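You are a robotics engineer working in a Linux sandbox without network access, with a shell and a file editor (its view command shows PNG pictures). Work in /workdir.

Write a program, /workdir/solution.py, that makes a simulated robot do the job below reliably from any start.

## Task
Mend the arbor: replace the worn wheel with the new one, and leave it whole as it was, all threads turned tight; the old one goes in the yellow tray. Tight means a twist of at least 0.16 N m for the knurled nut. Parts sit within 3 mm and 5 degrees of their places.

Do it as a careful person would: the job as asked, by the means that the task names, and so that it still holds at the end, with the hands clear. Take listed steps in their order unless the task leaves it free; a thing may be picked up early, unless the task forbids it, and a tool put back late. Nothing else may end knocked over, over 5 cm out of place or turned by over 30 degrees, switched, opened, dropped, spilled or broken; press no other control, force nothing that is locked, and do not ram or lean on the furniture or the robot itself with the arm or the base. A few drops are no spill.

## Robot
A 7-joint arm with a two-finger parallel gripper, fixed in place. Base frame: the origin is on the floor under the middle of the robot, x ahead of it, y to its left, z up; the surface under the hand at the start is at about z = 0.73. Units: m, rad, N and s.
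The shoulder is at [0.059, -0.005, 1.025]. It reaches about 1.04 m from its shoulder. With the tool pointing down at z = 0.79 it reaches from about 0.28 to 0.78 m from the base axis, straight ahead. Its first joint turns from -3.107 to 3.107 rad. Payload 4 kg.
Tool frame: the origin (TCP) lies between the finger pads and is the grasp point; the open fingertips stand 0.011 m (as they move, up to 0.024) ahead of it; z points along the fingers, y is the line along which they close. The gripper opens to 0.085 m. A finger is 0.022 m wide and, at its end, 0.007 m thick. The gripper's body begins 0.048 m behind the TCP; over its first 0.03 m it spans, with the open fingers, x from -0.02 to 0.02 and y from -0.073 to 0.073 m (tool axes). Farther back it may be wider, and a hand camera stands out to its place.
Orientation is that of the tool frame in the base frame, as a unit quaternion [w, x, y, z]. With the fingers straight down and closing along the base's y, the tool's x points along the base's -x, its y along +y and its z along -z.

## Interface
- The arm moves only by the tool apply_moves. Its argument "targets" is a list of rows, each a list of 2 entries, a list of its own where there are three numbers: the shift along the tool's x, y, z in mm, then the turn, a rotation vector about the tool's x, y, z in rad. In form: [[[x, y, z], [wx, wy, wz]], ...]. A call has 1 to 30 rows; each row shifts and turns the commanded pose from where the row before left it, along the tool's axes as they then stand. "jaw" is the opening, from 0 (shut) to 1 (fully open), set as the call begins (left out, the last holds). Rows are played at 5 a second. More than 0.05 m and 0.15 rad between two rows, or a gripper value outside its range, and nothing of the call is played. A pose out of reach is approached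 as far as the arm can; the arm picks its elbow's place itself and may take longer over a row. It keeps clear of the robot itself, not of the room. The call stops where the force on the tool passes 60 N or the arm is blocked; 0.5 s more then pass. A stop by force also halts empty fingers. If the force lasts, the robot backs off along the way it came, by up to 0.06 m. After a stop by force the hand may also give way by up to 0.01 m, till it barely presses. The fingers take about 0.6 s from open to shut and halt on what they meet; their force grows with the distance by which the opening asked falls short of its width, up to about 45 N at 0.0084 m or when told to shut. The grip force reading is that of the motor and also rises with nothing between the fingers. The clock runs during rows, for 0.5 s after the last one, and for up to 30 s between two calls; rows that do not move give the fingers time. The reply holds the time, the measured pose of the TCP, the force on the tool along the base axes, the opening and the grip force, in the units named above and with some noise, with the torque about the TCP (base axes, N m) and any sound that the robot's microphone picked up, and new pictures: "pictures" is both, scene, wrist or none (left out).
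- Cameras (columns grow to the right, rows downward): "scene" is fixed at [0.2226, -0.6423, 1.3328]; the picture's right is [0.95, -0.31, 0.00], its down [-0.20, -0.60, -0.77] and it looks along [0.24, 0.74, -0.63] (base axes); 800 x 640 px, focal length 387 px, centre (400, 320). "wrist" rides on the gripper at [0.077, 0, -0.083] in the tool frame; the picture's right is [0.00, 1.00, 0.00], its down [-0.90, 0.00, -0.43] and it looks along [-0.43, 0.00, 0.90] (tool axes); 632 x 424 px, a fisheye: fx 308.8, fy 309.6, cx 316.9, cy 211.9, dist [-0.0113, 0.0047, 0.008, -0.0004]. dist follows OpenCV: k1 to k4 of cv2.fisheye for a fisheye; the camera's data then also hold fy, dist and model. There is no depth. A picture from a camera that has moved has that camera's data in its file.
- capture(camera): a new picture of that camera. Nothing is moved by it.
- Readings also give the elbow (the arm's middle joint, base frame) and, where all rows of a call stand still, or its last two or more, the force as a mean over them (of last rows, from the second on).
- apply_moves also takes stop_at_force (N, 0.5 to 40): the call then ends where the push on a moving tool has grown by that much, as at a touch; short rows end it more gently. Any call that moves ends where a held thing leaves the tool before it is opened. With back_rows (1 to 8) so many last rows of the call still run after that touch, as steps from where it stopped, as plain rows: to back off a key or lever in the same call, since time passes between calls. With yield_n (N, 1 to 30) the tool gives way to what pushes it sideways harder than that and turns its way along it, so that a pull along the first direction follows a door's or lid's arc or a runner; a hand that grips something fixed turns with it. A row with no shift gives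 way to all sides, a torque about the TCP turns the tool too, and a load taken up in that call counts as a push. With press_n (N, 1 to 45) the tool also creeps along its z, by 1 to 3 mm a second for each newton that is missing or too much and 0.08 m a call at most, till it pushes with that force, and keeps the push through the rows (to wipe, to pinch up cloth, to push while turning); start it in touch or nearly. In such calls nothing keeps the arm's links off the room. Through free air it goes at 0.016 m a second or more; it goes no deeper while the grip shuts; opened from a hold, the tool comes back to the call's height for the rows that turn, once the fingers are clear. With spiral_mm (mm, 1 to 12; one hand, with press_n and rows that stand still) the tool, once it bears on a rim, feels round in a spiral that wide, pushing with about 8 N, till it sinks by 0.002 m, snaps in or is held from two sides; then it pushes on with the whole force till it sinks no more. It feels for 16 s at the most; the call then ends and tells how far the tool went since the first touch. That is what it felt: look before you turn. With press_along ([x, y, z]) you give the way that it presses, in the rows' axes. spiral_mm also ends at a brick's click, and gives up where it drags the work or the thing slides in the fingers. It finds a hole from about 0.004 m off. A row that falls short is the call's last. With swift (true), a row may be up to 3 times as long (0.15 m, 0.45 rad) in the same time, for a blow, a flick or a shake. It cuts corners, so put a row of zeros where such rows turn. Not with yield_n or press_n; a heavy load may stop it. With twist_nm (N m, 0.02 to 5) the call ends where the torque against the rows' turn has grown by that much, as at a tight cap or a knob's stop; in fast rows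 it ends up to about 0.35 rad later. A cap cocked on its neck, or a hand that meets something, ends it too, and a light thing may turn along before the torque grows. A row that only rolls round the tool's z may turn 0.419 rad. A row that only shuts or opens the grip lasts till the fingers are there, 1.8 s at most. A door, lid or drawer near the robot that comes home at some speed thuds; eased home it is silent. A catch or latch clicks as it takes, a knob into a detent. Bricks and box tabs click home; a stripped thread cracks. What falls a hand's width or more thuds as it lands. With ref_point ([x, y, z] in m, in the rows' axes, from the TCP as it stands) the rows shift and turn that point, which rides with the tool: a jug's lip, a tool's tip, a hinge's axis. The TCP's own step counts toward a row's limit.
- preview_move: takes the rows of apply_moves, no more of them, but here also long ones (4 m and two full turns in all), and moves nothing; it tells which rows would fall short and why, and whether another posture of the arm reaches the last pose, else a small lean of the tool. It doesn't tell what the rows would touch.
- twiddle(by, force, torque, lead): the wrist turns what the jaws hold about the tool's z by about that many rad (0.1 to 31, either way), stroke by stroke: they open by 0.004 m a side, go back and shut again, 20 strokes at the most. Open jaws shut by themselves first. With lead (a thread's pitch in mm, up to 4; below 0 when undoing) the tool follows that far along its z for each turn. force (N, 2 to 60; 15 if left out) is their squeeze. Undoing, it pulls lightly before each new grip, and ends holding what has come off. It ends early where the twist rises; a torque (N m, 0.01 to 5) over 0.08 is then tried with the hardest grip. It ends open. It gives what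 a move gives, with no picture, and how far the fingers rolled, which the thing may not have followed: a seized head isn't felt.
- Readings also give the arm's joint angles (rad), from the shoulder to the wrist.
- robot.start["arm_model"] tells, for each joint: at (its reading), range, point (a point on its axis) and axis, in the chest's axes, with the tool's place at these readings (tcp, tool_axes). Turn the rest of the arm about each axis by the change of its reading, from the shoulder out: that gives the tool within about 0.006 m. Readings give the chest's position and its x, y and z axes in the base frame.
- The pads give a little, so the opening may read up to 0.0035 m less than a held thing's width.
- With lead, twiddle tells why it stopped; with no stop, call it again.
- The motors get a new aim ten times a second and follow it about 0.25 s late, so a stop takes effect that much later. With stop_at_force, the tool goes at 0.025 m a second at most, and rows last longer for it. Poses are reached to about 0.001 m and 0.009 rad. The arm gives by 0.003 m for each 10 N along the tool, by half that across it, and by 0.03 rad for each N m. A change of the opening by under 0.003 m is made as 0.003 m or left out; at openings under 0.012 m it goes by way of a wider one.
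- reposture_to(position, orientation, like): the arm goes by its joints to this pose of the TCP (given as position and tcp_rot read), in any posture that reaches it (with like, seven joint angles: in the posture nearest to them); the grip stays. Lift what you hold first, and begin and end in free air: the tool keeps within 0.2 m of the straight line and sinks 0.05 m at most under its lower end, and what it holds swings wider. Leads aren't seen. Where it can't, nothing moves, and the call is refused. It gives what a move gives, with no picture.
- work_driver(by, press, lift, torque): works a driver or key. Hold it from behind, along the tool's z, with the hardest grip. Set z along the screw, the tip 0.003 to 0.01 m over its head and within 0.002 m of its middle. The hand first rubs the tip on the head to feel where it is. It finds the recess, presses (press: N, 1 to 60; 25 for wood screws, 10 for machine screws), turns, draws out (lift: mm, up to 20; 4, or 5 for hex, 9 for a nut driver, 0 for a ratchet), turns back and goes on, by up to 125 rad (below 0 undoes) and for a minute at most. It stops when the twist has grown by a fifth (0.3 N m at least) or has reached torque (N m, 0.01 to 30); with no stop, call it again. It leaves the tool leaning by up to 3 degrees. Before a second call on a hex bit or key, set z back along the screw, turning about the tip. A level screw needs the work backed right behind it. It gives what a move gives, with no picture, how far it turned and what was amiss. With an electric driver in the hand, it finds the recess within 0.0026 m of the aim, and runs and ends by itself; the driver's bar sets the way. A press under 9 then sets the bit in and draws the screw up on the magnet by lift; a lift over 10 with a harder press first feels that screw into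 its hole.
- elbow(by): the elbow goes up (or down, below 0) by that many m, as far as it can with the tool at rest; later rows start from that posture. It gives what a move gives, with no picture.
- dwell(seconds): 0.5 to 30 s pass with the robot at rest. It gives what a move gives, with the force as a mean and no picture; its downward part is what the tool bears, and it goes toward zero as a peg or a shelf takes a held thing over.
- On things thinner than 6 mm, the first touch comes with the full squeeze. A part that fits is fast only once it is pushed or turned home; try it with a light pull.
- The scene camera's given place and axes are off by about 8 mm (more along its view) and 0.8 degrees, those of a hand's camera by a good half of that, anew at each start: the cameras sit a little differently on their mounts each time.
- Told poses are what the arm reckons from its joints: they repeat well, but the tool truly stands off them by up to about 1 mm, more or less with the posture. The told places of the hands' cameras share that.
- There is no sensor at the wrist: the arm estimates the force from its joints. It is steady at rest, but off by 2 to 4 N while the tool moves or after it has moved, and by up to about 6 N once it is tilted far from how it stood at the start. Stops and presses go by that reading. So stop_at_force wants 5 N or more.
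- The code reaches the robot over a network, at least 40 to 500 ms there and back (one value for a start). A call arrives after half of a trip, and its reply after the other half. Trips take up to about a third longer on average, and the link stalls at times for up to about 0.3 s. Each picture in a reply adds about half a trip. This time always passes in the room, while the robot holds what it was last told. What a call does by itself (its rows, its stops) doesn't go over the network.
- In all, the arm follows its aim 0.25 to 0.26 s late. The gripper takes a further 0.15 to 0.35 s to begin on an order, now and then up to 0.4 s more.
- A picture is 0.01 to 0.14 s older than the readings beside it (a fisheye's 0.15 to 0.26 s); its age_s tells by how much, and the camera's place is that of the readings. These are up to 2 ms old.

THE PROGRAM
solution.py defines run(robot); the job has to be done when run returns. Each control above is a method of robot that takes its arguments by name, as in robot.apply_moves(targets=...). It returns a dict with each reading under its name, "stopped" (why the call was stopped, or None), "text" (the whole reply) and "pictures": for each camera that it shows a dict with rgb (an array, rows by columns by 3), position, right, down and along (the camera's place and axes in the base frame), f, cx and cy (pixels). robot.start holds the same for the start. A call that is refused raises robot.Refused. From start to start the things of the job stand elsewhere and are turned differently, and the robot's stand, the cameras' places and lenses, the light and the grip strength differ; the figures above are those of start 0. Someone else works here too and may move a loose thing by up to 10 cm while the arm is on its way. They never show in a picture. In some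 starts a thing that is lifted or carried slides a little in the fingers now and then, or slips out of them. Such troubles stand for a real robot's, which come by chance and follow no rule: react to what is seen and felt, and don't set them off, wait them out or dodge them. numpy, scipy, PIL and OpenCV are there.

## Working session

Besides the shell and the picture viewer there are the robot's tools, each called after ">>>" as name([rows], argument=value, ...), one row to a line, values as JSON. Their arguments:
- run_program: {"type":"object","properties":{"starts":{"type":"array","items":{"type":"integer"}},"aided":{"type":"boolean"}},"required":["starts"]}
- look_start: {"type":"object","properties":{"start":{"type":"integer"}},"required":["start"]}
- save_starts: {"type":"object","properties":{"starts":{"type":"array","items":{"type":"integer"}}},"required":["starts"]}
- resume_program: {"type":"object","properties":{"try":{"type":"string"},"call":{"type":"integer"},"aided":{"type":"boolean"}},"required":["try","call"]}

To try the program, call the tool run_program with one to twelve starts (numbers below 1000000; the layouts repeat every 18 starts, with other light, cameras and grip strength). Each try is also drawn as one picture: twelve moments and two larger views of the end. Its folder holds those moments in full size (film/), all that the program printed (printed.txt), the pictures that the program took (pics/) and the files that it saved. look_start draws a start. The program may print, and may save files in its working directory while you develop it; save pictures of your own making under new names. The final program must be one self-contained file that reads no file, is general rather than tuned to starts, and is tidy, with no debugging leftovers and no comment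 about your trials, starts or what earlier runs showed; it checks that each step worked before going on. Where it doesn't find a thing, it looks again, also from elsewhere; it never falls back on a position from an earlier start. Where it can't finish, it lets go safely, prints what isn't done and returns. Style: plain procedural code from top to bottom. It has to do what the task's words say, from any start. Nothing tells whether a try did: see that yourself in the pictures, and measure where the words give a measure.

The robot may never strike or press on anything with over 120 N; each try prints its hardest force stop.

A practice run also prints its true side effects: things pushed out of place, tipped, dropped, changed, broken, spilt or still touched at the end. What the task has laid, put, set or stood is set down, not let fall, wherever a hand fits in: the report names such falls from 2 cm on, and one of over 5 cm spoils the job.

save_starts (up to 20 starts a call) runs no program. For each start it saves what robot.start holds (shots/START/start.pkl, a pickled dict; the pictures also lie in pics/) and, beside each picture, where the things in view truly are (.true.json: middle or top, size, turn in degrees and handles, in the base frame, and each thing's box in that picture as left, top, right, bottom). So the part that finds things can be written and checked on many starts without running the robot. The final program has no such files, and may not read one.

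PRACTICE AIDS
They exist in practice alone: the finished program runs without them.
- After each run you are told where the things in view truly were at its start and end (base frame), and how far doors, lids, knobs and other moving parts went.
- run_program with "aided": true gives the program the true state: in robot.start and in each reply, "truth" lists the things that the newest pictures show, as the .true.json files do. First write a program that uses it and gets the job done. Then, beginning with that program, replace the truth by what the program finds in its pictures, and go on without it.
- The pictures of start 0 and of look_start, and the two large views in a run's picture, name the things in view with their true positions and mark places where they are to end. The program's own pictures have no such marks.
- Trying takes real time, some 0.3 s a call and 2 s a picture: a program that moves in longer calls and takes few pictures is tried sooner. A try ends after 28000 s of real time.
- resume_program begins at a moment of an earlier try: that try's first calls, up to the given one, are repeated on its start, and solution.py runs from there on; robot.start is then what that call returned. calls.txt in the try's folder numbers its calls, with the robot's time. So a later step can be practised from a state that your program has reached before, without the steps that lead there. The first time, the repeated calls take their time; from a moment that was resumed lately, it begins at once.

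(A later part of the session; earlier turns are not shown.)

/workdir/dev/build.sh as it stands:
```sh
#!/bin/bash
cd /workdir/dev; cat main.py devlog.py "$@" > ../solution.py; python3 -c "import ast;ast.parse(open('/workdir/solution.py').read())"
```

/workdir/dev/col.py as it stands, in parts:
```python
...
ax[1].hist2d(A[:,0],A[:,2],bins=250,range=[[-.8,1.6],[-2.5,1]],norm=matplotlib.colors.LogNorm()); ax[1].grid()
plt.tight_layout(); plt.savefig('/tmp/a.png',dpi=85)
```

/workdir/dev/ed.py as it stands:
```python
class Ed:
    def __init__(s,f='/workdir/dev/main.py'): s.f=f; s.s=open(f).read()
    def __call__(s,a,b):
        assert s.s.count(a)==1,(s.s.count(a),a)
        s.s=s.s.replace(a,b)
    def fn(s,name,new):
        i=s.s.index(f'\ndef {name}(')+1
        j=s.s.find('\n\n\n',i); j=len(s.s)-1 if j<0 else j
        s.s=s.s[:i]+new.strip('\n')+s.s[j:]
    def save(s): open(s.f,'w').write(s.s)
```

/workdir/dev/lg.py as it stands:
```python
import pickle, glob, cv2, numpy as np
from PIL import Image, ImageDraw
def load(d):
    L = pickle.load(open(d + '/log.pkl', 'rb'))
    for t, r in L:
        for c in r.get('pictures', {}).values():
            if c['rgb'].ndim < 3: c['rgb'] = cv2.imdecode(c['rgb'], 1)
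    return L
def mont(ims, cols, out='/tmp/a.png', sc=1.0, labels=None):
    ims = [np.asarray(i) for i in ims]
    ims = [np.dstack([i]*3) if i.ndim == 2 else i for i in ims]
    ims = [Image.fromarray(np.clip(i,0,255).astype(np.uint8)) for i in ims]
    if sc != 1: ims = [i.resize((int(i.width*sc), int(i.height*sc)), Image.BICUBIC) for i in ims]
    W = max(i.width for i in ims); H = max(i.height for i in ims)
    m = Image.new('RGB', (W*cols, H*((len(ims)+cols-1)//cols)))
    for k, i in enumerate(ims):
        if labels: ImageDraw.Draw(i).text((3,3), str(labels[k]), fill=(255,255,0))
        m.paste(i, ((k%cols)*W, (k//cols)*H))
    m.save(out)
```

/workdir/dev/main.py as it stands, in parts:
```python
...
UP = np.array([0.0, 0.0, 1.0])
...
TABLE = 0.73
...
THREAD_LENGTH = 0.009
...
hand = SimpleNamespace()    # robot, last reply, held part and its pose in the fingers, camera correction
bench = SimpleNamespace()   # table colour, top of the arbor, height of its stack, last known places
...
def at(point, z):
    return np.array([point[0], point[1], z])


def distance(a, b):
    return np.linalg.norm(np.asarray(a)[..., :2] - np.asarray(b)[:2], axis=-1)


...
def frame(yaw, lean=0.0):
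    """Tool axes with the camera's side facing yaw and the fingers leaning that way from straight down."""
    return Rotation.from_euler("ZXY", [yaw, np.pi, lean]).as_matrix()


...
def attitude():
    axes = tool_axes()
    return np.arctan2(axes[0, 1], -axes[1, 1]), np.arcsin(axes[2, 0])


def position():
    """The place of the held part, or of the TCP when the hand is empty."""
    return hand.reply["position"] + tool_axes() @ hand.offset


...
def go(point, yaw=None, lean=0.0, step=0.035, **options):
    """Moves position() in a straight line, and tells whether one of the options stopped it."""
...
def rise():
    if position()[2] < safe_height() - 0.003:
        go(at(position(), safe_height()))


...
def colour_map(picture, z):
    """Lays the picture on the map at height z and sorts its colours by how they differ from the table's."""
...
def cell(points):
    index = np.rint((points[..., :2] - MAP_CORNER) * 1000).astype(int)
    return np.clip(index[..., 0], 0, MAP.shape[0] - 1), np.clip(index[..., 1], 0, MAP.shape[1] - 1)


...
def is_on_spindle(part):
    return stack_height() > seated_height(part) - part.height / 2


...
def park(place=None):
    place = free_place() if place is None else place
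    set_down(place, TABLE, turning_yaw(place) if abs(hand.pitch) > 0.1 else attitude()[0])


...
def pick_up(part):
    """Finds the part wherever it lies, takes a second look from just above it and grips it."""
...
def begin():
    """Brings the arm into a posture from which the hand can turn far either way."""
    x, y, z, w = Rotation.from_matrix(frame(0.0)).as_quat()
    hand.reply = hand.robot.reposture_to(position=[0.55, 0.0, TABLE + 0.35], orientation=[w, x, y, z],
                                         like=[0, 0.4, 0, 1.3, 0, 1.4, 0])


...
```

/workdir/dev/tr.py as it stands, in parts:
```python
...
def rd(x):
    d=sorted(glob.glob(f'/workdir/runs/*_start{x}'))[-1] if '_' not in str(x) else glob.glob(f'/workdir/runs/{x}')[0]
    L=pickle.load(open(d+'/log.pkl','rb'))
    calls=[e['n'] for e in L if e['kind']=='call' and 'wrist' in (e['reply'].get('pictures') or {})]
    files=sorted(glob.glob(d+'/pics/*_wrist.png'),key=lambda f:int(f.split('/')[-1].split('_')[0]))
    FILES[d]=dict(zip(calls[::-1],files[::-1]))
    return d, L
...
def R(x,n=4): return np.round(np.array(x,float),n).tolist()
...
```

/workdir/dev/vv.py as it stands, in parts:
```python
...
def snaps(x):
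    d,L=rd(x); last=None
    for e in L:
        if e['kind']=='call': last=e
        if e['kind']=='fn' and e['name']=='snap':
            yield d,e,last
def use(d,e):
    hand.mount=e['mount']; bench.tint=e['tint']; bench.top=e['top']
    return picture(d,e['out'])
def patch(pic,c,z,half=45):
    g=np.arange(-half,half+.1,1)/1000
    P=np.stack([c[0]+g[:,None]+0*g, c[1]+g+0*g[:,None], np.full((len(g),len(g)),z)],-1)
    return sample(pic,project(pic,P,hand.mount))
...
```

```bash
cd /workdir/dev; python3 - <<'E'
from tr import *
from scipy.spatial.transform import Rotation as Ro
def show(e):
    r=e['reply']; w,x,y,z=r['tcp_rot']; A=Ro.from_quat([x,y,z,w]).as_matrix(); W=np.array(r['position'])-0.3095*A[:,2]-[0.059,0,1.025]
    print(e['n'],'>'.join(e['chain'][2:])[-50:],R(r['joint angles'],2),'p',R(r['position'],2),'wr %.2f wz %.2f'%(np.hypot(*W[:2]),W[2]),'yaw %.2f'%np.arctan2(A[0,1],-A[1,1]))
for run in ('016_start1023','016_start8','021_start1022','022_start1022'):
    d,L=rd(run); print(run)
    C=[e for e in L if e['kind']=='call' and 'joint angles' in e['reply']]
    k=0
    for i,e in enumerate(C):
        j=e['reply']['joint angles']
        if j[1]<0.2 or (i and C[i-1]['reply']['joint angles'][1]<0.2) or (i+1<len(C) and C[i+1]['reply']['joint angles'][1]<0.2):
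            show(e); k+=j[1]<-0.3
            if k>1: break
E
```

```text
016_start1023
181 retry>put_on>pick_up>search>look>travel>go>play [-1.11, 0.21, -0.63, 1.74, 0.17, 1.04, -0.16] p [0.41, -0.24, 1.03] wr 0.36 wz 0.31 yaw -0.59
183 retry>put_on>pick_up>search>look>travel>go>play [-0.88, -0.01, -0.85, 1.94, -0.02, 1.0, 0.04] p [0.4, 0.0, 1.03] wr 0.28 wz 0.31 yaw 0.00
185 retry>put_on>pick_up>search>look>travel>go>play [-0.58, 0.51, -0.73, 1.75, 0.47, 0.84, -0.41] p [0.54, -0.03, 0.93] wr 0.42 wz 0.21 yaw -0.07
203 retry>put_on>pick_up>search>look>travel>go>play [-1.22, 0.24, -0.79, 1.73, 0.23, 1.05, -0.22] p [0.41, -0.24, 1.03] wr 0.36 wz 0.31 yaw -0.59
205 retry>put_on>pick_up>search>look>travel>go>play [-1.04, -0.0, -1.0, 1.93, -0.02, 1.01, 0.04] p [0.41, 0.0, 1.03] wr 0.28 wz 0.31 yaw 0.00
207 retry>put_on>pick_up>search>look>travel>go>play [-0.61, 0.52, -0.79, 1.76, 0.53, 0.85, -0.47] p [0.54, -0.03, 0.93] wr 0.42 wz 0.21 yaw -0.07
227 retry>put_on>pick_up>search>look>travel>go>play [-1.28, 0.25, -0.86, 1.74, 0.26, 1.05, -0.24] p [0.41, -0.24, 1.03] wr 0.36 wz 0.31 yaw -0.59
229 retry>put_on>pick_up>search>look>travel>go>play [-1.18, -0.0, -1.14, 1.94, -0.02, 1.0, 0.04] p [0.41, -0.0, 1.03] wr 0.28 wz 0.31 yaw -0.00
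231 retry>put_on>pick_up>search>look>travel>go>play [-0.63, 0.55, -0.83, 1.75, 0.56, 0.88, -0.49] p [0.54, -0.03, 0.93] wr 0.42 wz 0.21 yaw -0.06
249 retry>put_on>pick_up>search>look>travel>go>play [-1.34, 0.27, -0.94, 1.74, 0.29, 1.05, -0.27] p [0.41, -0.24, 1.03] wr 0.36 wz 0.31 yaw -0.59
251 retry>put_on>pick_up>search>look>travel>go>play [-1.21, 0.0, -1.18, 1.93, -0.01, 1.01, 0.04] p [0.4, 0.0, 1.03] wr 0.29 wz 0.31 yaw 0.00
253 retry>put_on>pick_up>search>look>travel>go>play [-0.66, 0.55, -0.88, 1.76, 0.6, 0.88, -0.52] p [0.54, -0.03, 0.93] wr 0.42 wz 0.21 yaw -0.07
273 retry>put_on>pick_up>search>look>travel>go>play [-1.36, 0.28, -0.98, 1.74, 0.32, 1.06, -0.3] p [0.41, -0.23, 1.03] wr 0.36 wz 0.31 yaw -0.59
275 retry>put_on>pick_up>search>look>travel>go>play [-1.32, 0.01, -1.3, 1.93, 0.0, 1.01, 0.03] p [0.41, -0.0, 1.03] wr 0.29 wz 0.31 yaw -0.00
277 retry>put_on>pick_up>search>look>travel>go>play [-0.66, 0.56, -0.89, 1.75, 0.61, 0.89, -0.52] p [0.54, -0.03, 0.93] wr 0.42 wz 0.21 yaw -0.06
295 retry>put_on>pick_up>search>look>travel>go>play [-1.36, 0.29, -0.98, 1.73, 0.31, 1.06, -0.29] p [0.41, -0.24, 1.03] wr 0.36 wz 0.31 yaw -0.59
297 retry>put_on>pick_up>search>look>travel>go>play [-1.33, 0.02, -1.32, 1.93, 0.02, 1.01, 0.0] p [0.41, -0.0, 1.03] wr 0.29 wz 0.31 yaw -0.00
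299 retry>put_on>pick_up>search>look>travel>go>play [-0.66, 0.56, -0.89, 1.76, 0.61, 0.89, -0.54] p [0.54, -0.03, 0.93] wr 0.42 wz 0.21 yaw -0.07
016_start8
6 retry>take_stock>look>travel>go>play [-0.34, 0.5, 0.18, 1.26, -0.1, 1.18, 0.08] p [0.58, -0.24, 1.03] wr 0.51 wz 0.31 yaw -0.43
8 retry>take_stock>look>travel>go>play [-0.38, 0.16, 0.24, 1.76, -0.04, 1.03, 0.04] p [0.41, -0.23, 1.03] wr 0.36 wz 0.31 yaw -0.59
10 retry>measure_arbor>search>look>travel>go>play [-0.19, 0.34, 0.09, 1.87, -0.05, 0.74, 0.05] p [0.5, -0.11, 0.93] wr 0.40 wz 0.21 yaw -0.26
12 retry>measure_arbor>look>travel>go>play [-0.35, 0.25, 0.2, 1.64, -0.07, 1.05, 0.06] p [0.47, -0.23, 1.03] wr 0.41 wz 0.31 yaw -0.51
14 retry>measure_arbor>look>travel>go>play [-0.05, 0.11, -0.03, 1.82, 0.01, 1.01, -0.01] p [0.46, -0.01, 1.03] wr 0.34 wz 0.31 yaw -0.02
16 retry>measure_arbor>travel>go>play [-0.01, 0.61, 0.41, 1.53, -0.26, 1.06, -1.87] p [0.55, -0.13, 0.9] wr 0.51 wz 0.18 yaw -2.36
32 retry>take_off>free_place>look>set_opening>play [-0.66, 0.69, -0.66, 1.52, 0.46, 1.09, 1.74] p [0.54, -0.14, 0.9] wr 0.50 wz 0.18 yaw 1.85
33 retry>take_off>free_place>look>travel>go>play [-0.52, 0.09, -0.26, 2.36, 0.05, 0.5, -0.06] p [0.35, -0.08, 0.9] wr 0.24 wz 0.18 yaw -0.28
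35 take_off>lift_off>reach_for_stack>set_opening>play [-0.52, 0.09, -0.26, 2.36, 0.05, 0.5, -0.06] p [0.35, -0.08, 0.9] wr 0.24 wz 0.18 yaw -0.28
36 y>take_off>lift_off>reach_for_stack>travel>go>play [-0.06, 0.6, 0.35, 1.55, -0.22, 1.04, -2.21] p [0.54, -0.14, 0.9] wr 0.50 wz 0.19 yaw -2.68
88 retry>take_off>free_place>look>set_opening>play [-0.7, 0.7, -0.72, 1.52, 0.5, 1.1, -0.4] p [0.54, -0.14, 0.9] wr 0.50 wz 0.18 yaw -0.28
89 retry>take_off>free_place>look>travel>go>play [-1.12, 0.16, -0.93, 2.34, 0.29, 0.53, -0.3] p [0.35, -0.08, 0.9] wr 0.24 wz 0.18 yaw -0.28
91 take_off>lift_off>reach_for_stack>set_opening>play [-1.12, 0.16, -0.93, 2.34, 0.29, 0.53, -0.3] p [0.35, -0.08, 0.9] wr 0.24 wz 0.18 yaw -0.28
92 y>take_off>lift_off>reach_for_stack>travel>go>play [-0.7, 0.7, -0.72, 1.52, 0.5, 1.11, -0.4] p [0.54, -0.14, 0.9] wr 0.50 wz 0.19 yaw -0.27
156 retry>put_on>pick_up>search>look>set_opening>play [-0.84, 0.84, -1.05, 1.52, 0.76, 1.23, 0.96] p [0.54, -0.14, 0.9] wr 0.50 wz 0.18 yaw 1.29
157 retry>put_on>pick_up>search>look>travel>go>play [-1.34, 0.12, -0.9, 2.23, 0.18, 0.64, -0.18] p [0.34, -0.15, 0.93] wr 0.26 wz 0.21 yaw -0.50
159 retry>put_on>pick_up>travel>go>play [-1.06, 0.42, -0.74, 1.98, 0.37, 0.87, -0.37] p [0.38, -0.17, 0.9] wr 0.36 wz 0.18 yaw -0.50
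181 retry>put_on>pick_up>search>look>set_opening>play [-0.84, 0.84, -1.06, 1.52, 0.76, 1.24, 0.96] p [0.54, -0.14, 0.9] wr 0.50 wz 0.19 yaw 1.29
182 retry>put_on>pick_up>search>look>travel>go>play [-1.35, 0.06, -1.08, 2.28, 0.08, 0.63, -0.06] p [0.34, -0.08, 0.93] wr 0.24 wz 0.21 yaw -0.27
184 retry>put_on>pick_up>travel>go>play [-0.94, 0.42, -0.87, 2.04, 0.42, 0.88, -0.45] p [0.39, -0.09, 0.9] wr 0.34 wz 0.19 yaw -0.28
021_start1022
4 retry>measure_arbor>search>look>travel>go>play [-0.08, 0.32, 0.01, 1.91, -0.0, 0.71, 0.01] p [0.5, -0.03, 0.93] wr 0.38 wz 0.21 yaw -0.08
6 retry>measure_arbor>look>travel>go>play [-0.24, 0.16, 0.13, 1.76, -0.03, 1.02, 0.03] p [0.46, -0.14, 1.03] wr 0.36 wz 0.31 yaw -0.35
8 retry>measure_arbor>look>travel>go>play [0.07, 0.13, -0.13, 1.8, 0.02, 1.02, -0.03] p [0.46, 0.08, 1.03] wr 0.35 wz 0.31 yaw 0.18
10 retry>measure_arbor>travel>go>play [0.15, 0.57, 0.36, 1.61, -0.23, 1.01, -1.89] p [0.54, -0.04, 0.9] wr 0.49 wz 0.18 yaw -2.17
26 retry>take_off>free_place>look>set_opening>play [-0.52, 0.67, -0.71, 1.58, 0.48, 1.07, 1.7] p [0.54, -0.04, 0.9] wr 0.49 wz 0.18 yaw 2.02
27 retry>take_off>free_place>look>travel>go>play [-0.44, 0.05, -0.35, 2.39, 0.02, 0.5, -0.01] p [0.34, -0.02, 0.9] wr 0.22 wz 0.18 yaw -0.09
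29 take_off>lift_off>reach_for_stack>set_opening>play [-0.44, 0.06, -0.35, 2.39, 0.03, 0.5, -0.03] p [0.34, -0.02, 0.9] wr 0.22 wz 0.18 yaw -0.08
30 y>take_off>lift_off>reach_for_stack>travel>go>play [0.07, 0.56, 0.25, 1.6, -0.16, 1.0, -2.26] p [0.54, -0.04, 0.9] wr 0.49 wz 0.18 yaw -2.49
82 retry>take_off>free_place>look>set_opening>play [-0.55, 0.69, -0.78, 1.58, 0.54, 1.1, -0.31] p [0.54, -0.04, 0.9] wr 0.49 wz 0.18 yaw 0.05
83 retry>take_off>free_place>look>travel>go>play [-1.04, 0.12, -1.01, 2.38, 0.22, 0.51, -0.22] p [0.34, -0.03, 0.9] wr 0.22 wz 0.18 yaw -0.09
85 take_off>lift_off>reach_for_stack>set_opening>play [-1.04, 0.12, -1.0, 2.38, 0.22, 0.51, -0.22] p [0.34, -0.03, 0.9] wr 0.22 wz 0.18 yaw -0.08
86 y>take_off>lift_off>reach_for_stack>travel>go>play [-0.55, 0.69, -0.77, 1.57, 0.52, 1.09, -0.43] p [0.54, -0.04, 0.9] wr 0.49 wz 0.18 yaw -0.08
121 retry>stow_worn_wheel>search>look>travel>go>play [-0.74, 0.64, -0.62, 1.49, 0.47, 0.95, -0.36] p [0.58, -0.2, 0.93] wr 0.50 wz 0.21 yaw -0.37
123 ry>put_on>retry>pick_up>search>look>travel>go>play [-0.87, 0.15, -1.01, 2.23, 0.24, 0.65, -0.25] p [0.38, 0.02, 0.93] wr 0.26 wz 0.21 yaw 0.06
125 retry>put_on>retry>pick_up>travel>go>play [-0.57, 0.46, -0.84, 1.97, 0.43, 0.9, -0.44] p [0.42, 0.02, 0.9] wr 0.37 wz 0.18 yaw 0.06
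143 >put_on>retry>pick_up>search>look>set_opening>play [-0.48, 0.48, -0.91, 1.97, 0.48, 0.92, -0.49] p [0.42, 0.07, 0.9] wr 0.37 wz 0.18 yaw 0.18
144 ry>put_on>retry>pick_up>search>look>travel>go>play [-1.1, 0.19, -0.89, 2.17, 0.26, 0.66, -0.26] p [0.38, -0.1, 0.93] wr 0.28 wz 0.21 yaw -0.30
146 retry>put_on>retry>pick_up>travel>go>play [-0.88, 0.48, -0.78, 1.92, 0.42, 0.91, -0.42] p [0.42, -0.11, 0.9] wr 0.38 wz 0.19 yaw -0.31
156 >put_on>retry>pick_up>search>look>set_opening>play [-0.86, 0.47, -0.75, 1.93, 0.4, 0.9, -0.41] p [0.42, -0.12, 0.9] wr 0.38 wz 0.18 yaw -0.31
157 ry>put_on>retry>pick_up>search>look>travel>go>play [-1.12, 0.19, -0.92, 2.18, 0.27, 0.67, -0.26] p [0.38, -0.1, 0.93] wr 0.28 wz 0.21 yaw -0.30
159 retry>put_on>retry>pick_up>travel>go>play [-0.85, 0.48, -0.78, 1.92, 0.42, 0.92, -0.43] p [0.43, -0.11, 0.9] wr 0.38 wz 0.18 yaw -0.29
176 >put_on>retry>pick_up>search>look>set_opening>play [-0.17, 0.58, -0.93, 1.86, 0.56, 0.99, -0.54] p [0.42, 0.18, 0.9] wr 0.40 wz 0.18 yaw 0.46
177 ry>put_on>retry>pick_up>search>look>travel>go>play [-0.84, 0.18, -1.14, 2.22, 0.3, 0.66, -0.31] p [0.37, 0.06, 0.93] wr 0.26 wz 0.21 yaw 0.19
179 retry>put_on>retry>pick_up>travel>go>play [-0.48, 0.49, -0.92, 1.97, 0.49, 0.92, -0.5] p [0.42, 0.07, 0.9] wr 0.36 wz 0.18 yaw 0.19
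192 >put_on>retry>pick_up>search>look>set_opening>play [-0.84, 0.42, -1.09, 2.12, 0.5, 0.87, -0.15] p [0.37, -0.0, 0.9] wr 0.31 wz 0.19 yaw 0.39
193 ry>put_on>retry>pick_up>search>look>travel>go>play [-1.38, -0.16, -1.18, 2.35, -0.3, 0.67, 0.4] p [0.33, -0.0, 0.93] wr 0.20 wz 0.21 yaw -0.01
195 retry>put_on>retry>pick_up>travel>go>play [-2.31, -0.43, -2.0, 2.11, -0.5, 0.91, 0.62] p [0.38, 0.01, 0.9] wr 0.32 wz 0.18 yaw 0.02
196 retry>put_on>retry>pick_up>travel>go>play [-2.53, -0.58, -2.23, 2.23, -0.77, 0.69, 0.88] p [0.38, 0.01, 0.82] wr 0.32 wz 0.10 yaw 0.02
022_start1022
4 retry>measure_arbor>search>look>travel>go>play [-0.08, 0.32, 0.01, 1.91, -0.0, 0.71, 0.0] p [0.5, -0.03, 0.93] wr 0.38 wz 0.21 yaw -0.08
6 retry>measure_arbor>look>travel>go>play [-0.25, 0.16, 0.12, 1.76, -0.04, 1.02, 0.04] p [0.46, -0.14, 1.03] wr 0.37 wz 0.31 yaw -0.34
8 retry>measure_arbor>look>travel>go>play [0.07, 0.13, -0.13, 1.8, 0.03, 1.01, -0.03] p [0.46, 0.07, 1.03] wr 0.35 wz 0.31 yaw 0.18
10 retry>measure_arbor>travel>go>play [0.14, 0.57, 0.36, 1.6, -0.23, 1.01, -1.89] p [0.54, -0.04, 0.9] wr 0.49 wz 0.18 yaw -2.18
26 retry>take_off>free_place>look>set_opening>play [-0.52, 0.67, -0.71, 1.57, 0.48, 1.08, 1.7] p [0.54, -0.04, 0.9] wr 0.49 wz 0.19 yaw 2.02
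27 retry>take_off>free_place>look>travel>go>play [-0.44, 0.05, -0.35, 2.39, 0.04, 0.5, -0.03] p [0.34, -0.02, 0.9] wr 0.22 wz 0.18 yaw -0.09
29 take_off>lift_off>reach_for_stack>set_opening>play [-0.44, 0.06, -0.35, 2.39, 0.04, 0.5, -0.03] p [0.34, -0.02, 0.9] wr 0.22 wz 0.18 yaw -0.08
30 y>take_off>lift_off>reach_for_stack>travel>go>play [0.07, 0.56, 0.24, 1.6, -0.14, 1.0, -2.27] p [0.54, -0.04, 0.9] wr 0.49 wz 0.19 yaw -2.48
83 retry>take_off>free_place>look>set_opening>play [-0.72, 0.9, -1.22, 1.57, 0.87, 1.3, 1.7] p [0.54, -0.04, 0.9] wr 0.49 wz 0.19 yaw 2.32
84 retry>take_off>free_place>look>travel>go>play [-0.95, 0.1, -0.91, 2.39, 0.19, 0.5, -0.19] p [0.34, -0.02, 0.9] wr 0.22 wz 0.18 yaw -0.09
86 take_off>lift_off>reach_for_stack>set_opening>play [-0.95, 0.1, -0.91, 2.38, 0.19, 0.5, -0.19] p [0.34, -0.02, 0.9] wr 0.22 wz 0.18 yaw -0.08
87 y>take_off>lift_off>reach_for_stack>travel>go>play [-0.49, 0.66, -0.66, 1.58, 0.44, 1.06, -0.37] p [0.54, -0.04, 0.9] wr 0.49 wz 0.18 yaw -0.09
124 retry>stow_worn_wheel>search>look>travel>go>play [-0.7, 0.62, -0.54, 1.5, 0.4, 0.93, -0.31] p [0.58, -0.2, 0.93] wr 0.50 wz 0.21 yaw -0.37
126 ry>put_on>retry>pick_up>search>look>travel>go>play [-0.93, 0.15, -0.69, 2.18, 0.18, 0.65, -0.19] p [0.38, -0.1, 0.93] wr 0.28 wz 0.21 yaw -0.31
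128 retry>put_on>retry>pick_up>travel>go>play [-0.78, 0.44, -0.64, 1.92, 0.33, 0.89, -0.33] p [0.42, -0.12, 0.9] wr 0.38 wz 0.18 yaw -0.31
137 y>put_on>retry>free_place>look>travel>rise>go>play [-0.78, 0.43, -0.64, 1.92, 0.34, 0.89, -0.34] p [0.42, -0.11, 0.9] wr 0.38 wz 0.19 yaw -0.30
138 retry>put_on>retry>free_place>look>travel>go>play [-0.8, 0.19, -0.8, 2.26, 0.19, 0.76, -0.21] p [0.32, -0.02, 0.9] wr 0.26 wz 0.19 yaw -0.08
140 retry>put_on>retry>park>set_down>travel>go>play [-0.05, 0.51, -0.74, 1.85, 0.42, 0.94, -0.96] p [0.42, 0.18, 0.9] wr 0.40 wz 0.19 yaw -0.08
158 >put_on>retry>pick_up>search>look>set_opening>play [-1.09, 1.36, -1.49, 2.17, 0.73, 0.55, 0.87] p [0.42, 0.16, 0.9] wr 0.35 wz 0.04 yaw 1.47
159 ry>put_on>retry>pick_up>search>look>travel>go>play [-0.94, 0.18, -1.12, 2.22, 0.31, 0.66, -0.32] p [0.38, 0.02, 0.93] wr 0.26 wz 0.21 yaw 0.06
161 retry>put_on>retry>pick_up>travel>go>play [-0.6, 0.48, -0.91, 1.97, 0.48, 0.91, -0.49] p [0.42, 0.02, 0.9] wr 0.37 wz 0.19 yaw 0.06
188 ry>put_on>retry>pick_up>search>look>travel>go>play [-0.86, 0.21, -1.18, 2.22, 0.35, 0.67, -0.36] p [0.38, 0.06, 0.93] wr 0.26 wz 0.21 yaw 0.19
190 ry>put_on>retry>pick_up>search>look>travel>go>play [-1.59, 0.19, -1.92, 1.99, 0.24, 1.03, -0.23] p [0.38, 0.06, 1.03] wr 0.26 wz 0.31 yaw 0.19
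192 ry>put_on>retry>pick_up>search>look>travel>go>play [-2.5, -0.59, -1.96, 1.45, -0.65, 1.29, 0.56] p [0.58, 0.0, 1.03] wr 0.46 wz 0.31 yaw 0.00
194 ry>put_on>retry>pick_up>search>look>travel>go>play [-2.22, -0.67, -2.1, 1.24, -0.66, 1.35, 0.48] p [0.58, 0.24, 1.03] wr 0.51 wz 0.31 yaw 0.44
```

```bash
cd /workdir/dev; cat > /tmp/body.py <<'E'
def body(robot):
    J=lambda: print(np.round(hand.reply["joint angles"],2), np.round(hand.reply["position"],3), hand.reply["time_s"], hand.reply["stopped"])
    J()
    go(at(position(), TABLE+0.3)); J()
    try:
        begin(); J(); print(hand.reply["text"][-300:])
    except robot.Refused as e: print("REF", e)
E
python3 resume.py 022_start1022 300 /tmp/body.py; cat ../runs/022_start1022/calls.txt | sed -n 298,302p | cut -c1-150
```

```text
298 524.1 s apply_moves
299 525.8 s apply_moves
300 526.7 s apply_moves
301 527.6 s apply_moves
302 529.3 s apply_moves
```

>>> resume_program(try="022_start1022", call=300)

```text
start 1022: the program ran to its end; ended at 537 s after 2 calls; force stops 0; side effects: none; picture: runs/023_start1022/film.png
truly, at the start (base frame, m): arbor middle [0.543, -0.043, 0.796], turned -94.0 degrees; new wheel middle [0.524, 0.208, 0.747], turned 133.0 degrees; arbor flange middle [0.543, -0.043, 0.844], turned -94.0 degrees; knurled nut middle [0.543, -0.043, 0.857], turned -94.0 degrees; worn wheel middle [0.543, -0.043, 0.83], turned -94.0 degrees; tray top [0.624, -0.217, 0.734], turned -68.0 degrees; wheel board middle [0.563, 0.184, 0.74], turned -99.0 degrees; yellow tray middle [0.624, -0.217, 0.745], turned -68.0 degrees
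truly, at the end (base frame, m): arbor middle [0.543, -0.043, 0.796], turned -94.0 degrees; arbor flange middle [0.543, -0.043, 0.816], turned -94.0 degrees; new wheel middle [0.524, 0.208, 0.747], turned 133.0 degrees; arbor flange middle [0.419, 0.182, 0.746], turned -6.0 degrees; knurled nut middle [0.093, 0.173, 0.053], turned -139.0 degrees; worn wheel middle [0.624, -0.217, 0.742], turned -67.0 degrees; tray top [0.624, -0.217, 0.734], turned -68.0 degrees; wheel board middle [0.563, 0.184, 0.74], turned -99.0 degrees; yellow tray middle [0.624, -0.217, 0.745], turned -68.0 degrees; end stop middle [0.825, 0.005, 0.752], turned -103.0 degrees
[-3.06 -0.99 -1.51  1.81 -1.18  1.41  1.22] [ 0.423 -0.306  0.918] 526.7 None
[-3.04 -0.8  -1.44  1.6  -0.98  1.54  1.05] [ 0.423 -0.305  1.03 ] 528.4 None
[-0.    0.44  0.    1.19 -0.    1.52  0.  ] [0.55 0.   1.08] 537.0 None
ontact_force: [-0.1, 0.3, -1.5]
wrist_torque: [-0.15, -0.19, 0.01]
width: 0.0396
gripper_force: 0.1
joint angles: [-0.002, 0.436, 0.002, 1.189, -0.003, 1.522, 0.005]
elbow: [0.2381, -0.006, 1.4059]
chest position: [0.0, -0.0001, 1.0247]
chest axes: [[1.0, 0.0, 0.0], [0.0, 1.0, 0.0], [0.0, 0.0, 1.0]]
```

```bash
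cd /workdir/dev; python3 tr.py 022_start1044 236 292 | grep -v ">go x\|set_opening" | cut -c1-220; cat t13.py; cat vv.py
```

```text
   stack_height 0.8379
   stack_height 0.8379
   put_on None
   stack_height 0.8379
240 SNAP run>put_on>put_on>pick_up>search>look>snap new wh[0.569, 0.021, 0.83]/0 arbor [0.438, 0.092, 0.747]/90 knurle[0.407, 0.017, 0.737]/180 worn w[0.509, -0.233, 0.742]/0
   spot_part None
242 SNAP run>put_on>put_on>pick_up>search>look>snap new wh[0.569, 0.021, 0.83]/0 arbor [0.438, 0.092, 0.747]/90 knurle[0.407, 0.017, 0.737]/180 worn w[0.509, -0.233, 0.742]/0
   spot_part None
244 SNAP run>put_on>put_on>pick_up>search>look>snap new wh[0.569, 0.021, 0.83]/0 arbor [0.438, 0.092, 0.747]/90 knurle[0.407, 0.017, 0.737]/180 worn w[0.509, -0.233, 0.742]/0
   spot_part None
246 SNAP run>put_on>put_on>pick_up>search>look>snap new wh[0.569, 0.021, 0.83]/0 arbor [0.438, 0.092, 0.747]/90 knurle[0.407, 0.017, 0.737]/180 worn w[0.509, -0.233, 0.742]/0
   spot_part None
248 SNAP run>put_on>put_on>pick_up>search>look>snap new wh[0.569, 0.021, 0.83]/0 arbor [0.438, 0.092, 0.747]/90 knurle[0.407, 0.017, 0.737]/180 worn w[0.509, -0.233, 0.742]/0
   spot_part None
250 SNAP run>put_on>put_on>pick_up>search>look>snap new wh[0.569, 0.021, 0.83]/0 arbor [0.438, 0.092, 0.747]/90 knurle[0.407, 0.017, 0.737]/180 worn w[0.509, -0.233, 0.742]/0
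   spot_part None
252 SNAP run>put_on>put_on>pick_up>search>look>snap new wh[0.569, 0.021, 0.83]/0 arbor [0.438, 0.092, 0.747]/90 knurle[0.407, 0.017, 0.737]/180 worn w[0.509, -0.233, 0.742]/0
   spot_part None
254 SNAP run>put_on>put_on>pick_up>search>look>snap new wh[0.569, 0.021, 0.83]/0 arbor [0.438, 0.092, 0.747]/90 knurle[0.407, 0.017, 0.737]/180 worn w[0.509, -0.233, 0.742]/0
   spot_part None
256 SNAP run>put_on>put_on>pick_up>search>look>snap new wh[0.569, 0.021, 0.83]/0 arbor [0.438, 0.092, 0.747]/90 knurle[0.407, 0.017, 0.737]/180 worn w[0.509, -0.233, 0.742]/0
   spot_part None
258 SNAP run>put_on>put_on>pick_up>search>look>snap new wh[0.569, 0.021, 0.83]/0 arbor [0.438, 0.092, 0.747]/90 knurle[0.407, 0.017, 0.737]/180 worn w[0.509, -0.233, 0.742]/0
   spot_part None
260 SNAP n>put_on>pick_up>lay_flat>free_place>look>snap new wh[0.569, 0.021, 0.83]/0 arbor [0.438, 0.092, 0.747]/90 knurle[0.407, 0.017, 0.737]/180 worn w[0.509, -0.233, 0.742]/0
262 SNAP ut_on>put_on>pick_up>lay_flat>search>look>snap new wh[0.569, 0.021, 0.83]/0 arbor [0.438, 0.092, 0.747]/90 knurle[0.407, 0.017, 0.737]/180 worn w[0.509, -0.233, 0.742]/0
   standing_outline [None, None]
264 SNAP ut_on>put_on>pick_up>lay_flat>search>look>snap new wh[0.569, 0.021, 0.83]/0 arbor [0.438, 0.092, 0.747]/90 knurle[0.407, 0.017, 0.737]/180 worn w[0.509, -0.233, 0.742]/0
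   standing_outline [None, None]
266 SNAP ut_on>put_on>pick_up>lay_flat>search>look>snap new wh[0.569, 0.021, 0.83]/0 arbor [0.438, 0.092, 0.747]/90 knurle[0.407, 0.017, 0.737]/180 worn w[0.509, -0.233, 0.742]/0
   standing_outline [None, None]
268 SNAP ut_on>put_on>pick_up>lay_flat>search>look>snap new wh[0.569, 0.021, 0.83]/0 arbor [0.438, 0.092, 0.747]/90 knurle[0.407, 0.017, 0.737]/180 worn w[0.509, -0.233, 0.742]/0
   standing_outline [array([ 0.86000001, -0.1965    ]), array([ 1.00000000e+00, -2.22044605e-16,  1.22464680e-16])]
270 SNAP ut_on>put_on>pick_up>lay_flat>search>look>snap new wh[0.569, 0.021, 0.83]/0 arbor [0.438, 0.092, 0.747]/90 knurle[0.407, 0.017, 0.737]/180 worn w[0.509, -0.233, 0.742]/0
   standing_outline [None, None]
272 SNAP ut_on>put_on>pick_up>lay_flat>search>look>snap new wh[0.569, 0.021, 0.83]/0 arbor [0.438, 0.092, 0.747]/90 knurle[0.407, 0.017, 0.737]/180 worn w[0.509, -0.233, 0.742]/0
   standing_outline [array([ 0.86650002, -0.21200001]), array([2.22044605e-16, 1.00000000e+00, 0.00000000e+00])]
274 SNAP ut_on>put_on>pick_up>lay_flat>search>look>snap new wh[0.569, 0.021, 0.83]/0 arbor [0.438, 0.092, 0.747]/90 knurle[0.407, 0.017, 0.737]/180 worn w[0.509, -0.233, 0.742]/0
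   standing_outline [None, None]
276 SNAP ut_on>put_on>pick_up>lay_flat>search>look>snap new wh[0.569, 0.021, 0.83]/0 arbor [0.438, 0.092, 0.747]/90 knurle[0.407, 0.017, 0.737]/180 worn w[0.509, -0.233, 0.742]/0
   standing_outline [None, None]
278 SNAP ut_on>put_on>pick_up>lay_flat>search>look>snap new wh[0.569, 0.021, 0.83]/0 arbor [0.438, 0.092, 0.747]/90 knurle[0.407, 0.017, 0.737]/180 worn w[0.509, -0.233, 0.742]/0
   standing_outline [None, None]
280 SNAP ut_on>put_on>pick_up>lay_flat>search>look>snap new wh[0.569, 0.021, 0.83]/0 arbor [0.438, 0.092, 0.747]/90 knurle[0.407, 0.017, 0.737]/180 worn w[0.509, -0.233, 0.742]/0
   standing_outline [array([0.43699998, 0.0855    ]), array([2.22044605e-16, 1.00000000e+00, 0.00000000e+00])]
282 SNAP ut_on>put_on>pick_up>lay_flat>search>look>snap new wh[0.569, 0.021, 0.83]/0 arbor [0.438, 0.092, 0.747]/90 knurle[0.407, 0.017, 0.737]/180 worn w[0.509, -0.233, 0.742]/0
   standing_outline [array([0.46566617, 0.2584708 ]), array([ 9.42990788e-01, -3.32818831e-01,  1.22464680e-16])]
284 SNAP ut_on>put_on>pick_up>lay_flat>search>look>snap new wh[0.569, 0.021, 0.83]/0 arbor [0.438, 0.092, 0.747]/90 knurle[0.407, 0.017, 0.737]/180 worn w[0.509, -0.233, 0.742]/0
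   standing_outline [None, None]
286 SNAP ut_on>put_on>pick_up>lay_flat>search>look>snap new wh[0.569, 0.021, 0.83]/0 arbor [0.438, 0.092, 0.747]/90 knurle[0.407, 0.017, 0.737]/180 worn w[0.509, -0.233, 0.742]/0
   standing_outline [None, None]
288 SNAP ut_on>put_on>pick_up>lay_flat>search>look>snap new wh[0.569, 0.021, 0.83]/0 arbor [0.438, 0.092, 0.747]/90 knurle[0.407, 0.017, 0.737]/180 worn w[0.509, -0.233, 0.742]/0
   standing_outline [array([ 0.78750002, -0.59000003]), array([ 1.00000000e+00, -2.22044605e-16,  1.22464680e-16])]
290 SNAP ut_on>put_on>pick_up>lay_flat>search>look>snap new wh[0.569, 0.021, 0.83]/0 arbor [0.438, 0.092, 0.747]/90 knurle[0.407, 0.017, 0.737]/180 worn w[0.509, -0.233, 0.742]/0
   standing_outline [None, None]
   !! lay_flat: the flange is nowhere to be seen
   !! pick_up: the flange is nowhere to be seen
   !! put_on: the flange is nowhere to be seen
   stack_height 0.8379
292 SNAP run>put_on>put_on>pick_up>search>look>snap new wh[0.569, 0.021, 0.83]/0 arbor [0.438, 0.092, 0.747]/90 knurle[0.407, 0.017, 0.737]/180 worn w[0.509, -0.233, 0.742]/0
   spot_part None
from vv import *
from multiprocessing import Pool
def work(run):
  out=[]; done=set()
  for d,e,last in snaps(run):
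    T=truth(last['reply']); key=(tuple(np.round(e['out']['position'],2)),tuple(tuple(T[n]['centre']) for n in NAMES if n in T))
    if key in done or last['part'] or e['out']['position'][2]<0.99 or e['tint'] is None: continue
    done.add(key); pic=use(d,e); eye=pic['position']
    for name,part in NAMES.items():
        st=name in T and 60<T[name]['tilt']<120 and T[name]['centre'][2]>0.7
        if not st and (len(done)%3 or part.radius>0.02 and len(done)%9): continue
        mid,ax=standing_outline(pic,part)
        c=np.array(T[name]['centre']) if st else None
        if st and distance(eye,c)<0.15: out.append(('T',run,last['n'],name,round(float(distance(eye,c)),2),None if mid is None else R((mid-c[:2])*1000,1)))
        if mid is not None and (not st or distance(mid,c)>0.01): out.append(('F',run,last['n'],name,round(float(distance(eye,mid)),2),R(mid,2)))
    if len(done)>70: break
  return out
if __name__=='__main__':
    runs=[d.split('/')[-1] for p in sys.argv[1:] for d in sorted(glob.glob(f'/workdir/runs/{p}*'))]
    with Pool(8) as p: res=sum(p.map(work,runs),[])
    pickle.dump(res,open('/tmp/st.pkl','wb'))
    from collections import defaultdict
    g=defaultdict(list)
    for r in res:
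        if r[0]=='T': g[r[1],r[3]].append(f"{r[2]}:{r[4]}:{r[5] if r[5] is None or r[4]<0.03 or max(map(abs,r[5]))>4 else 'ok'}")
    for k,v in g.items(): print(k,' '.join(v[:9]))
    F=[r for r in res if r[0]=='F']; print(len(F),'false;', 'near:',[r[1:] for r in F if r[4]<0.06])
    from collections import Counter; print(Counter((r[3]) for r in F))
from tr import *
from lg import mont
import main as m
from main import *
hand.shoulder=np.array([.06,0,1.025])
def snaps(x):
    d,L=rd(x); last=None
    for e in L:
        if e['kind']=='call': last=e
        if e['kind']=='fn' and e['name']=='snap':
            yield d,e,last
def use(d,e):
    hand.mount=e['mount']; bench.tint=e['tint']; bench.top=e['top']
    return picture(d,e['out'])
def patch(pic,c,z,half=45):
    g=np.arange(-half,half+.1,1)/1000
    P=np.stack([c[0]+g[:,None]+0*g, c[1]+g+0*g[:,None], np.full((len(g),len(g)),z)],-1)
    return sample(pic,project(pic,P,hand.mount))
def draw(pic,part,state,sc=3,half=60):
    uv=outline(pic,arc_points(part.arcs),state)
    c=((uv.min(0)+uv.max(0))/2).round().astype(int)
    im=cv2.getRectSubPix(pic['rgb'],(2*half+1,2*half+1),(float(c[0]),float(c[1])))
    im=cv2.resize(im,None,fx=sc,fy=sc,interpolation=cv2.INTER_CUBIC)
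    for p in (uv-c+half+.5)*sc-.5: cv2.circle(im,(int(round(p[0])),int(round(p[1]))),1,(0,255,255),-1)
    return im
NAMES={'knurled nut':NUT,'arbor flange':FLANGE,'worn wheel':WORN_WHEEL,'new wheel':NEW_WHEEL}
```

```bash
cd /workdir/dev; python3 - <<'E'
from vv import *
rows=[]
for d,e,last in snaps('022_start1044'):
    if last['n'] in (262,264,278,280,282):
        pic=use(d,e); c=np.array([0.438,0.092]); P=patch(pic,c,0.747)[...,:3].clip(0,255).astype(np.uint8)
        C=colour_map(pic,0.747); i,j=cell(c); s=np.s_[i-45:i+46,j-45:j+46]
        M=np.dstack([C['pale'][s],C['table'][s],C['black'][s]])*255
        rows.append(cv2.resize(np.vstack([P,M]),None,fx=3,fy=3,interpolation=cv2.INTER_NEAREST))
        if last['n']==262: full=pic['rgb']
a=np.hstack(rows); b=np.zeros((424,a.shape[1],3),np.uint8); b[:,:632]=full
Image.fromarray(np.vstack([a,b])).save('/tmp/a.png')
E
```

```text
(no output)
```

View /tmp/a.png

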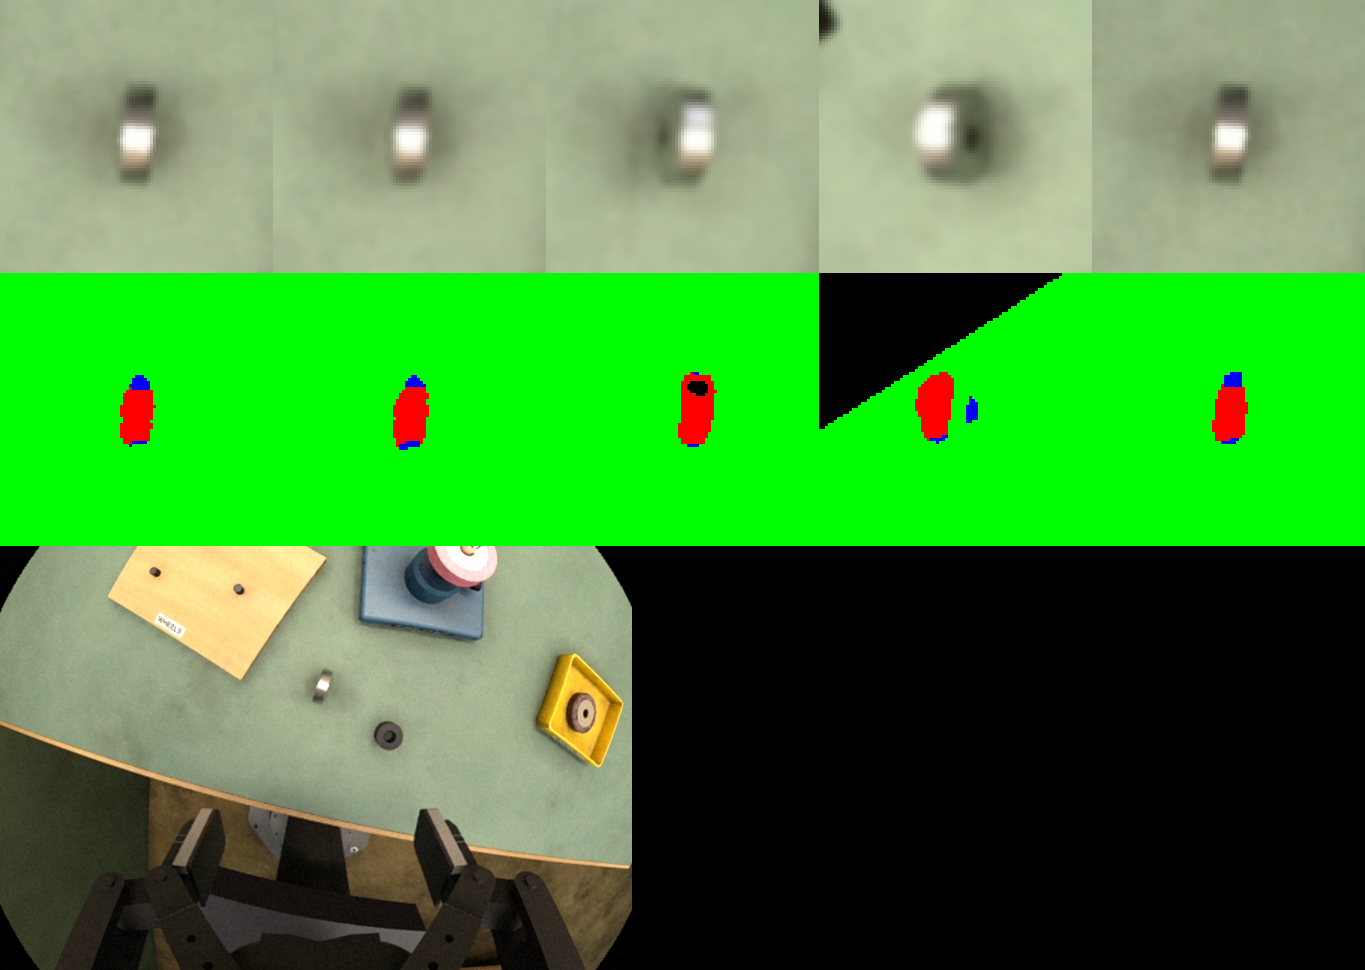

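```bash
cd /workdir/dev; cp main.py main_v2.py; python3 - <<'E'
from ed import Ed
r=Ed()
r('rim=("pale", 20)','rim=("shiny", 19)')
r('''    colours["black"] = ~colours["ground"] & (red < 0.36) & (light < -0.4)
''','''    colours["black"] = ~colours["ground"] & (red < 0.36) & (light < -0.4)
    colours["shiny"] = colours["pale"] | colours["black"] & (cv2.blur(1.0 * colours["pale"], (15, 15)) > 0.05)
''')
r('''def travel(point, yaw, lean=0.0):
    """Goes up, across and down to the point."""
    rise()
''','''def straighten():
    """Brings the arm into a posture from which the hand can turn far either way."""
    x, y, z, w = Rotation.from_matrix(frame(0.0)).as_quat()
    hand.reply = hand.robot.reposture_to(position=[0.55, 0.0, TABLE + 0.35], orientation=[w, x, y, z],
                                         like=[0, 0.4, 0, 1.3, 0, 1.4, 0])
    hand.aim = 0.0, 0.0


def travel(point, yaw, lean=0.0):
    """Goes up, across and down to the point; an arm whose shoulder or wrist has folded over is first set right."""
    rise()
    if hand.reply["joint angles"][1] < -0.1 or abs(hand.reply["joint angles"][4]) > 1.7:
        go(at(position(), TABLE + 0.3))
        straighten()
''')
r('''def begin():
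    """Brings the arm into a posture from which the hand can turn far either way."""
    x, y, z, w = Rotation.from_matrix(frame(0.0)).as_quat()
    hand.reply = hand.robot.reposture_to(position=[0.55, 0.0, TABLE + 0.35], orientation=[w, x, y, z],
                                         like=[0, 0.4, 0, 1.3, 0, 1.4, 0])


''','')
r('("get ready", begin)','("get ready", straighten)')
r('''    travel(top + 0.045 * UP, yaw, hand.pitch)
''','''    on_the_spot = distance(top, position()) < 0.03 and abs(yaw - attitude()[0]) < 0.1
    (go if on_the_spot else travel)(top + 0.045 * UP, yaw, hand.pitch)
''')
r('''        if position()[2] > start[2] + 0.0025:
            if part.name in bench.fallen:
''','''        if position()[2] > start[2] + 0.0025 or start[2] < rest - THREAD_LENGTH / 2:
            if part.name in bench.fallen:
''')
r('''    if not hand.part and not is_on_spindle(part):
        pick_up(part)
''','''    if hand.part and abs(hand.pitch) > 0.6:
        park()
    if not hand.part and not is_on_spindle(part):
        pick_up(part)
''')
r.save()
E
time python3 t13.py 020_ 022_ | cut -c1-420
```

```text
('020_start1003', 'new wheel') 159:0.01:[-1.2, 0.7] 161:0.01:[-0.8, 0.9] 167:0.12:[-3.7, 4.1]
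('020_start1003', 'knurled nut') 267:0.09:ok 269:0.09:ok 271:0.08:ok 283:0.01:[0.3, 1.1] 289:0.09:ok
('020_start1009', 'new wheel') 169:0.02:[0.1, 1.3] 171:0.02:[0.3, 2.0] 177:0.14:[0.3, 7.0] 189:0.07:ok
('020_start1023', 'knurled nut') 276:0.09:ok 278:0.09:ok 286:0.14:ok 288:0.14:ok 296:0.13:ok 300:0.01:[-1.4, -0.9] 351:0.01:[-0.9, -0.4] 353:0.02:[-0.1, -0.1] 355:0.15:None
('020_start1024', 'new wheel') 155:0.02:[-1.6, 0.4] 157:0.02:[-1.1, 1.0] 159:0.07:ok 167:0.01:[-1.5, -0.0] 169:0.11:ok 177:0.11:ok
('020_start1039', 'new wheel') 155:0.02:[-1.8, -0.5] 157:0.02:[-1.5, -1.0] 163:0.14:[-5.4, 4.5] 175:0.15:None
('020_start1042', 'knurled nut') 395:0.14:ok 411:0.02:[0.5, -1.0] 482:0.08:ok 484:0.08:ok 486:0.06:ok 494:0.02:[2.5, -0.5] 496:0.11:ok 504:0.09:ok
('020_start2003', 'knurled nut') 184:0.12:ok 209:0.14:ok 234:0.09:ok 236:0.09:ok 238:0.09:ok 246:0.02:[0.6, -0.2] 256:0.09:ok 260:0.02:[0.7, -0.3] 266:0.02:[0.8, 0.0]
('020_start2007', 'new wheel') 157:0.01:[-0.2, -1.0] 159:0.01:[-0.1, -0.7] 161:0.05:ok 169:0.02:[0.1, -0.3] 171:0.13:ok 179:0.08:ok 196:0.01:[-0.2, -0.4] 198:0.01:[-0.5, -0.5] 200:0.05:ok
('020_start2007', 'knurled nut') 304:0.02:[-0.8, -1.0] 306:0.02:[-0.5, -1.2] 308:0.05:ok 316:0.15:ok 326:0.02:[-1.9, -0.6]
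('022_start1003', 'knurled nut') 236:0.09:ok 283:0.08:ok 309:0.01:[0.2, 0.4] 311:0.01:[0.5, 0.7] 313:0.05:ok 321:0.02:[0.2, 0.4] 323:0.12:ok 331:0.01:[0.3, 0.3]
('022_start1008', 'arbor flange') 160:0.09:[1.0, 5.5] 188:0.09:[0.5, 5.5] 190:0.14:[2.0, 8.0] 266:0.01:[0.0, 1.0] 268:0.01:[0.5, 1.0] 278:0.12:[0.5, 5.5] 286:0.09:[0.9, 6.2]
('022_start1009', 'arbor flange') 190:0.08:ok 219:0.09:[-0.3, -4.4] 221:0.07:ok 252:0.08:[-0.7, -4.2] 284:0.09:ok 286:0.02:[1.7, 0.2] 315:0.09:ok 317:0.09:ok 323:0.11:[-0.8, 5.7]
('022_start1009', 'knurled nut') 315:0.05:ok 317:0.05:ok 319:0.12:ok 333:0.11:ok 337:0.05:ok 341:0.02:[0.1, 0.6] 358:0.02:[0.2, 1.4]
('022_start1012', 'knurled nut') 250:0.09:ok 297:0.08:ok 323:0.02:[1.5, 1.3] 325:0.02:[1.5, 1.0] 335:0.12:ok 345:0.01:[1.5, 1.0]
('022_start1013', 'knurled nut') 232:0.08:ok 279:0.09:ok 305:0.02:[1.0, 1.3] 307:0.02:[1.5, 1.5] 309:0.14:ok 317:0.06:ok 325:0.02:[0.8, 1.2] 401:0.03:ok 403:0.03:ok
('022_start1017', 'knurled nut') 272:0.09:ok 292:0.09:ok 294:0.04:ok 320:0.02:[-0.0, 0.4] 322:0.02:[0.4, 0.9] 324:0.05:ok 332:0.15:ok 340:0.02:[0.2, 0.1]
('022_start1021', 'knurled nut') 232:0.09:ok 279:0.08:ok 306:0.02:[-0.6, 0.2] 308:0.02:[-0.1, 0.2] 310:0.06:ok 318:0.11:ok 322:0.01:[-0.2, -0.1] 328:0.02:[-0.8, -0.2]
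('022_start1022', 'arbor flange') 189:0.11:[1.8, 9.2] 191:0.11:[1.7, 7.5] 203:0.1:ok 485:0.12:None 504:0.12:None 532:0.01:[-0.0, 2.5]
('022_start1023', 'arbor flange') 160:0.09:[0.1, 4.2] 232:0.02:[-0.3, 0.4] 234:0.02:[0.2, -0.2] 244:0.05:ok 252:0.09:[0.5, 4.5]
('022_start1023', 'knurled nut') 383:0.03:ok 385:0.03:ok 387:0.15:ok 395:0.06:ok 403:0.02:[-0.7, -1.2] 407:0.01:[-0.7, -0.5]
('022_start1024', 'knurled nut') 232:0.08:ok 279:0.09:ok 305:0.02:[0.3, 1.3] 307:0.02:[0.4, 1.5] 309:0.09:ok 317:0.12:ok 325:0.02:[0.2, 1.8] 327:0.02:[0.2, 1.6]
('022_start1042', 'arbor flange') 161:0.08:[4.2, 3.3] 207:0.13:[145.5, -221.5] 238:0.01:[2.5, 0.0] 240:0.01:[3.1, 0.2] 242:0.06:ok 250:0.11:[-2.3, -70.2] 258:0.1:[5.4, 4.3] 266:0.06:ok 270:0.02:[2.5, 1.5]
('022_start1044', 'arbor flange') 168:0.08:None 240:0.0:[-0.0, 0.0] 242:0.0:[0.5, 1.0] 252:0.1:None 260:0.08:[27.1, 164.0] 262:0.01:[1.0, 0.0] 264:0.0:[1.5, 0.5] 278:0.1:None 282:0.01:[0.0, 0.5]
277 false; near: [('020_start1003', 279, 'knurled nut', 0.03, [0.44, 0.01]), ('020_start1022', 207, 'knurled nut', 0.05, [0.42, 0.02]), ('022_start1012', 343, 'knurled nut', 0.05, [0.76, 0.37]), ('022_start1017', 208, 'knurled nut', 0.02, [0.7, -0.1]), ('022_start1017', 208, 'arbor flange', 0.01, [0.71, -0.1])]
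Counter({'arbor flange': 144, 'knurled nut': 94, 'worn wheel': 38, 'new wheel': 1})
real	0m47.384s
user	1m24.670s
sys	0m7.044s
```

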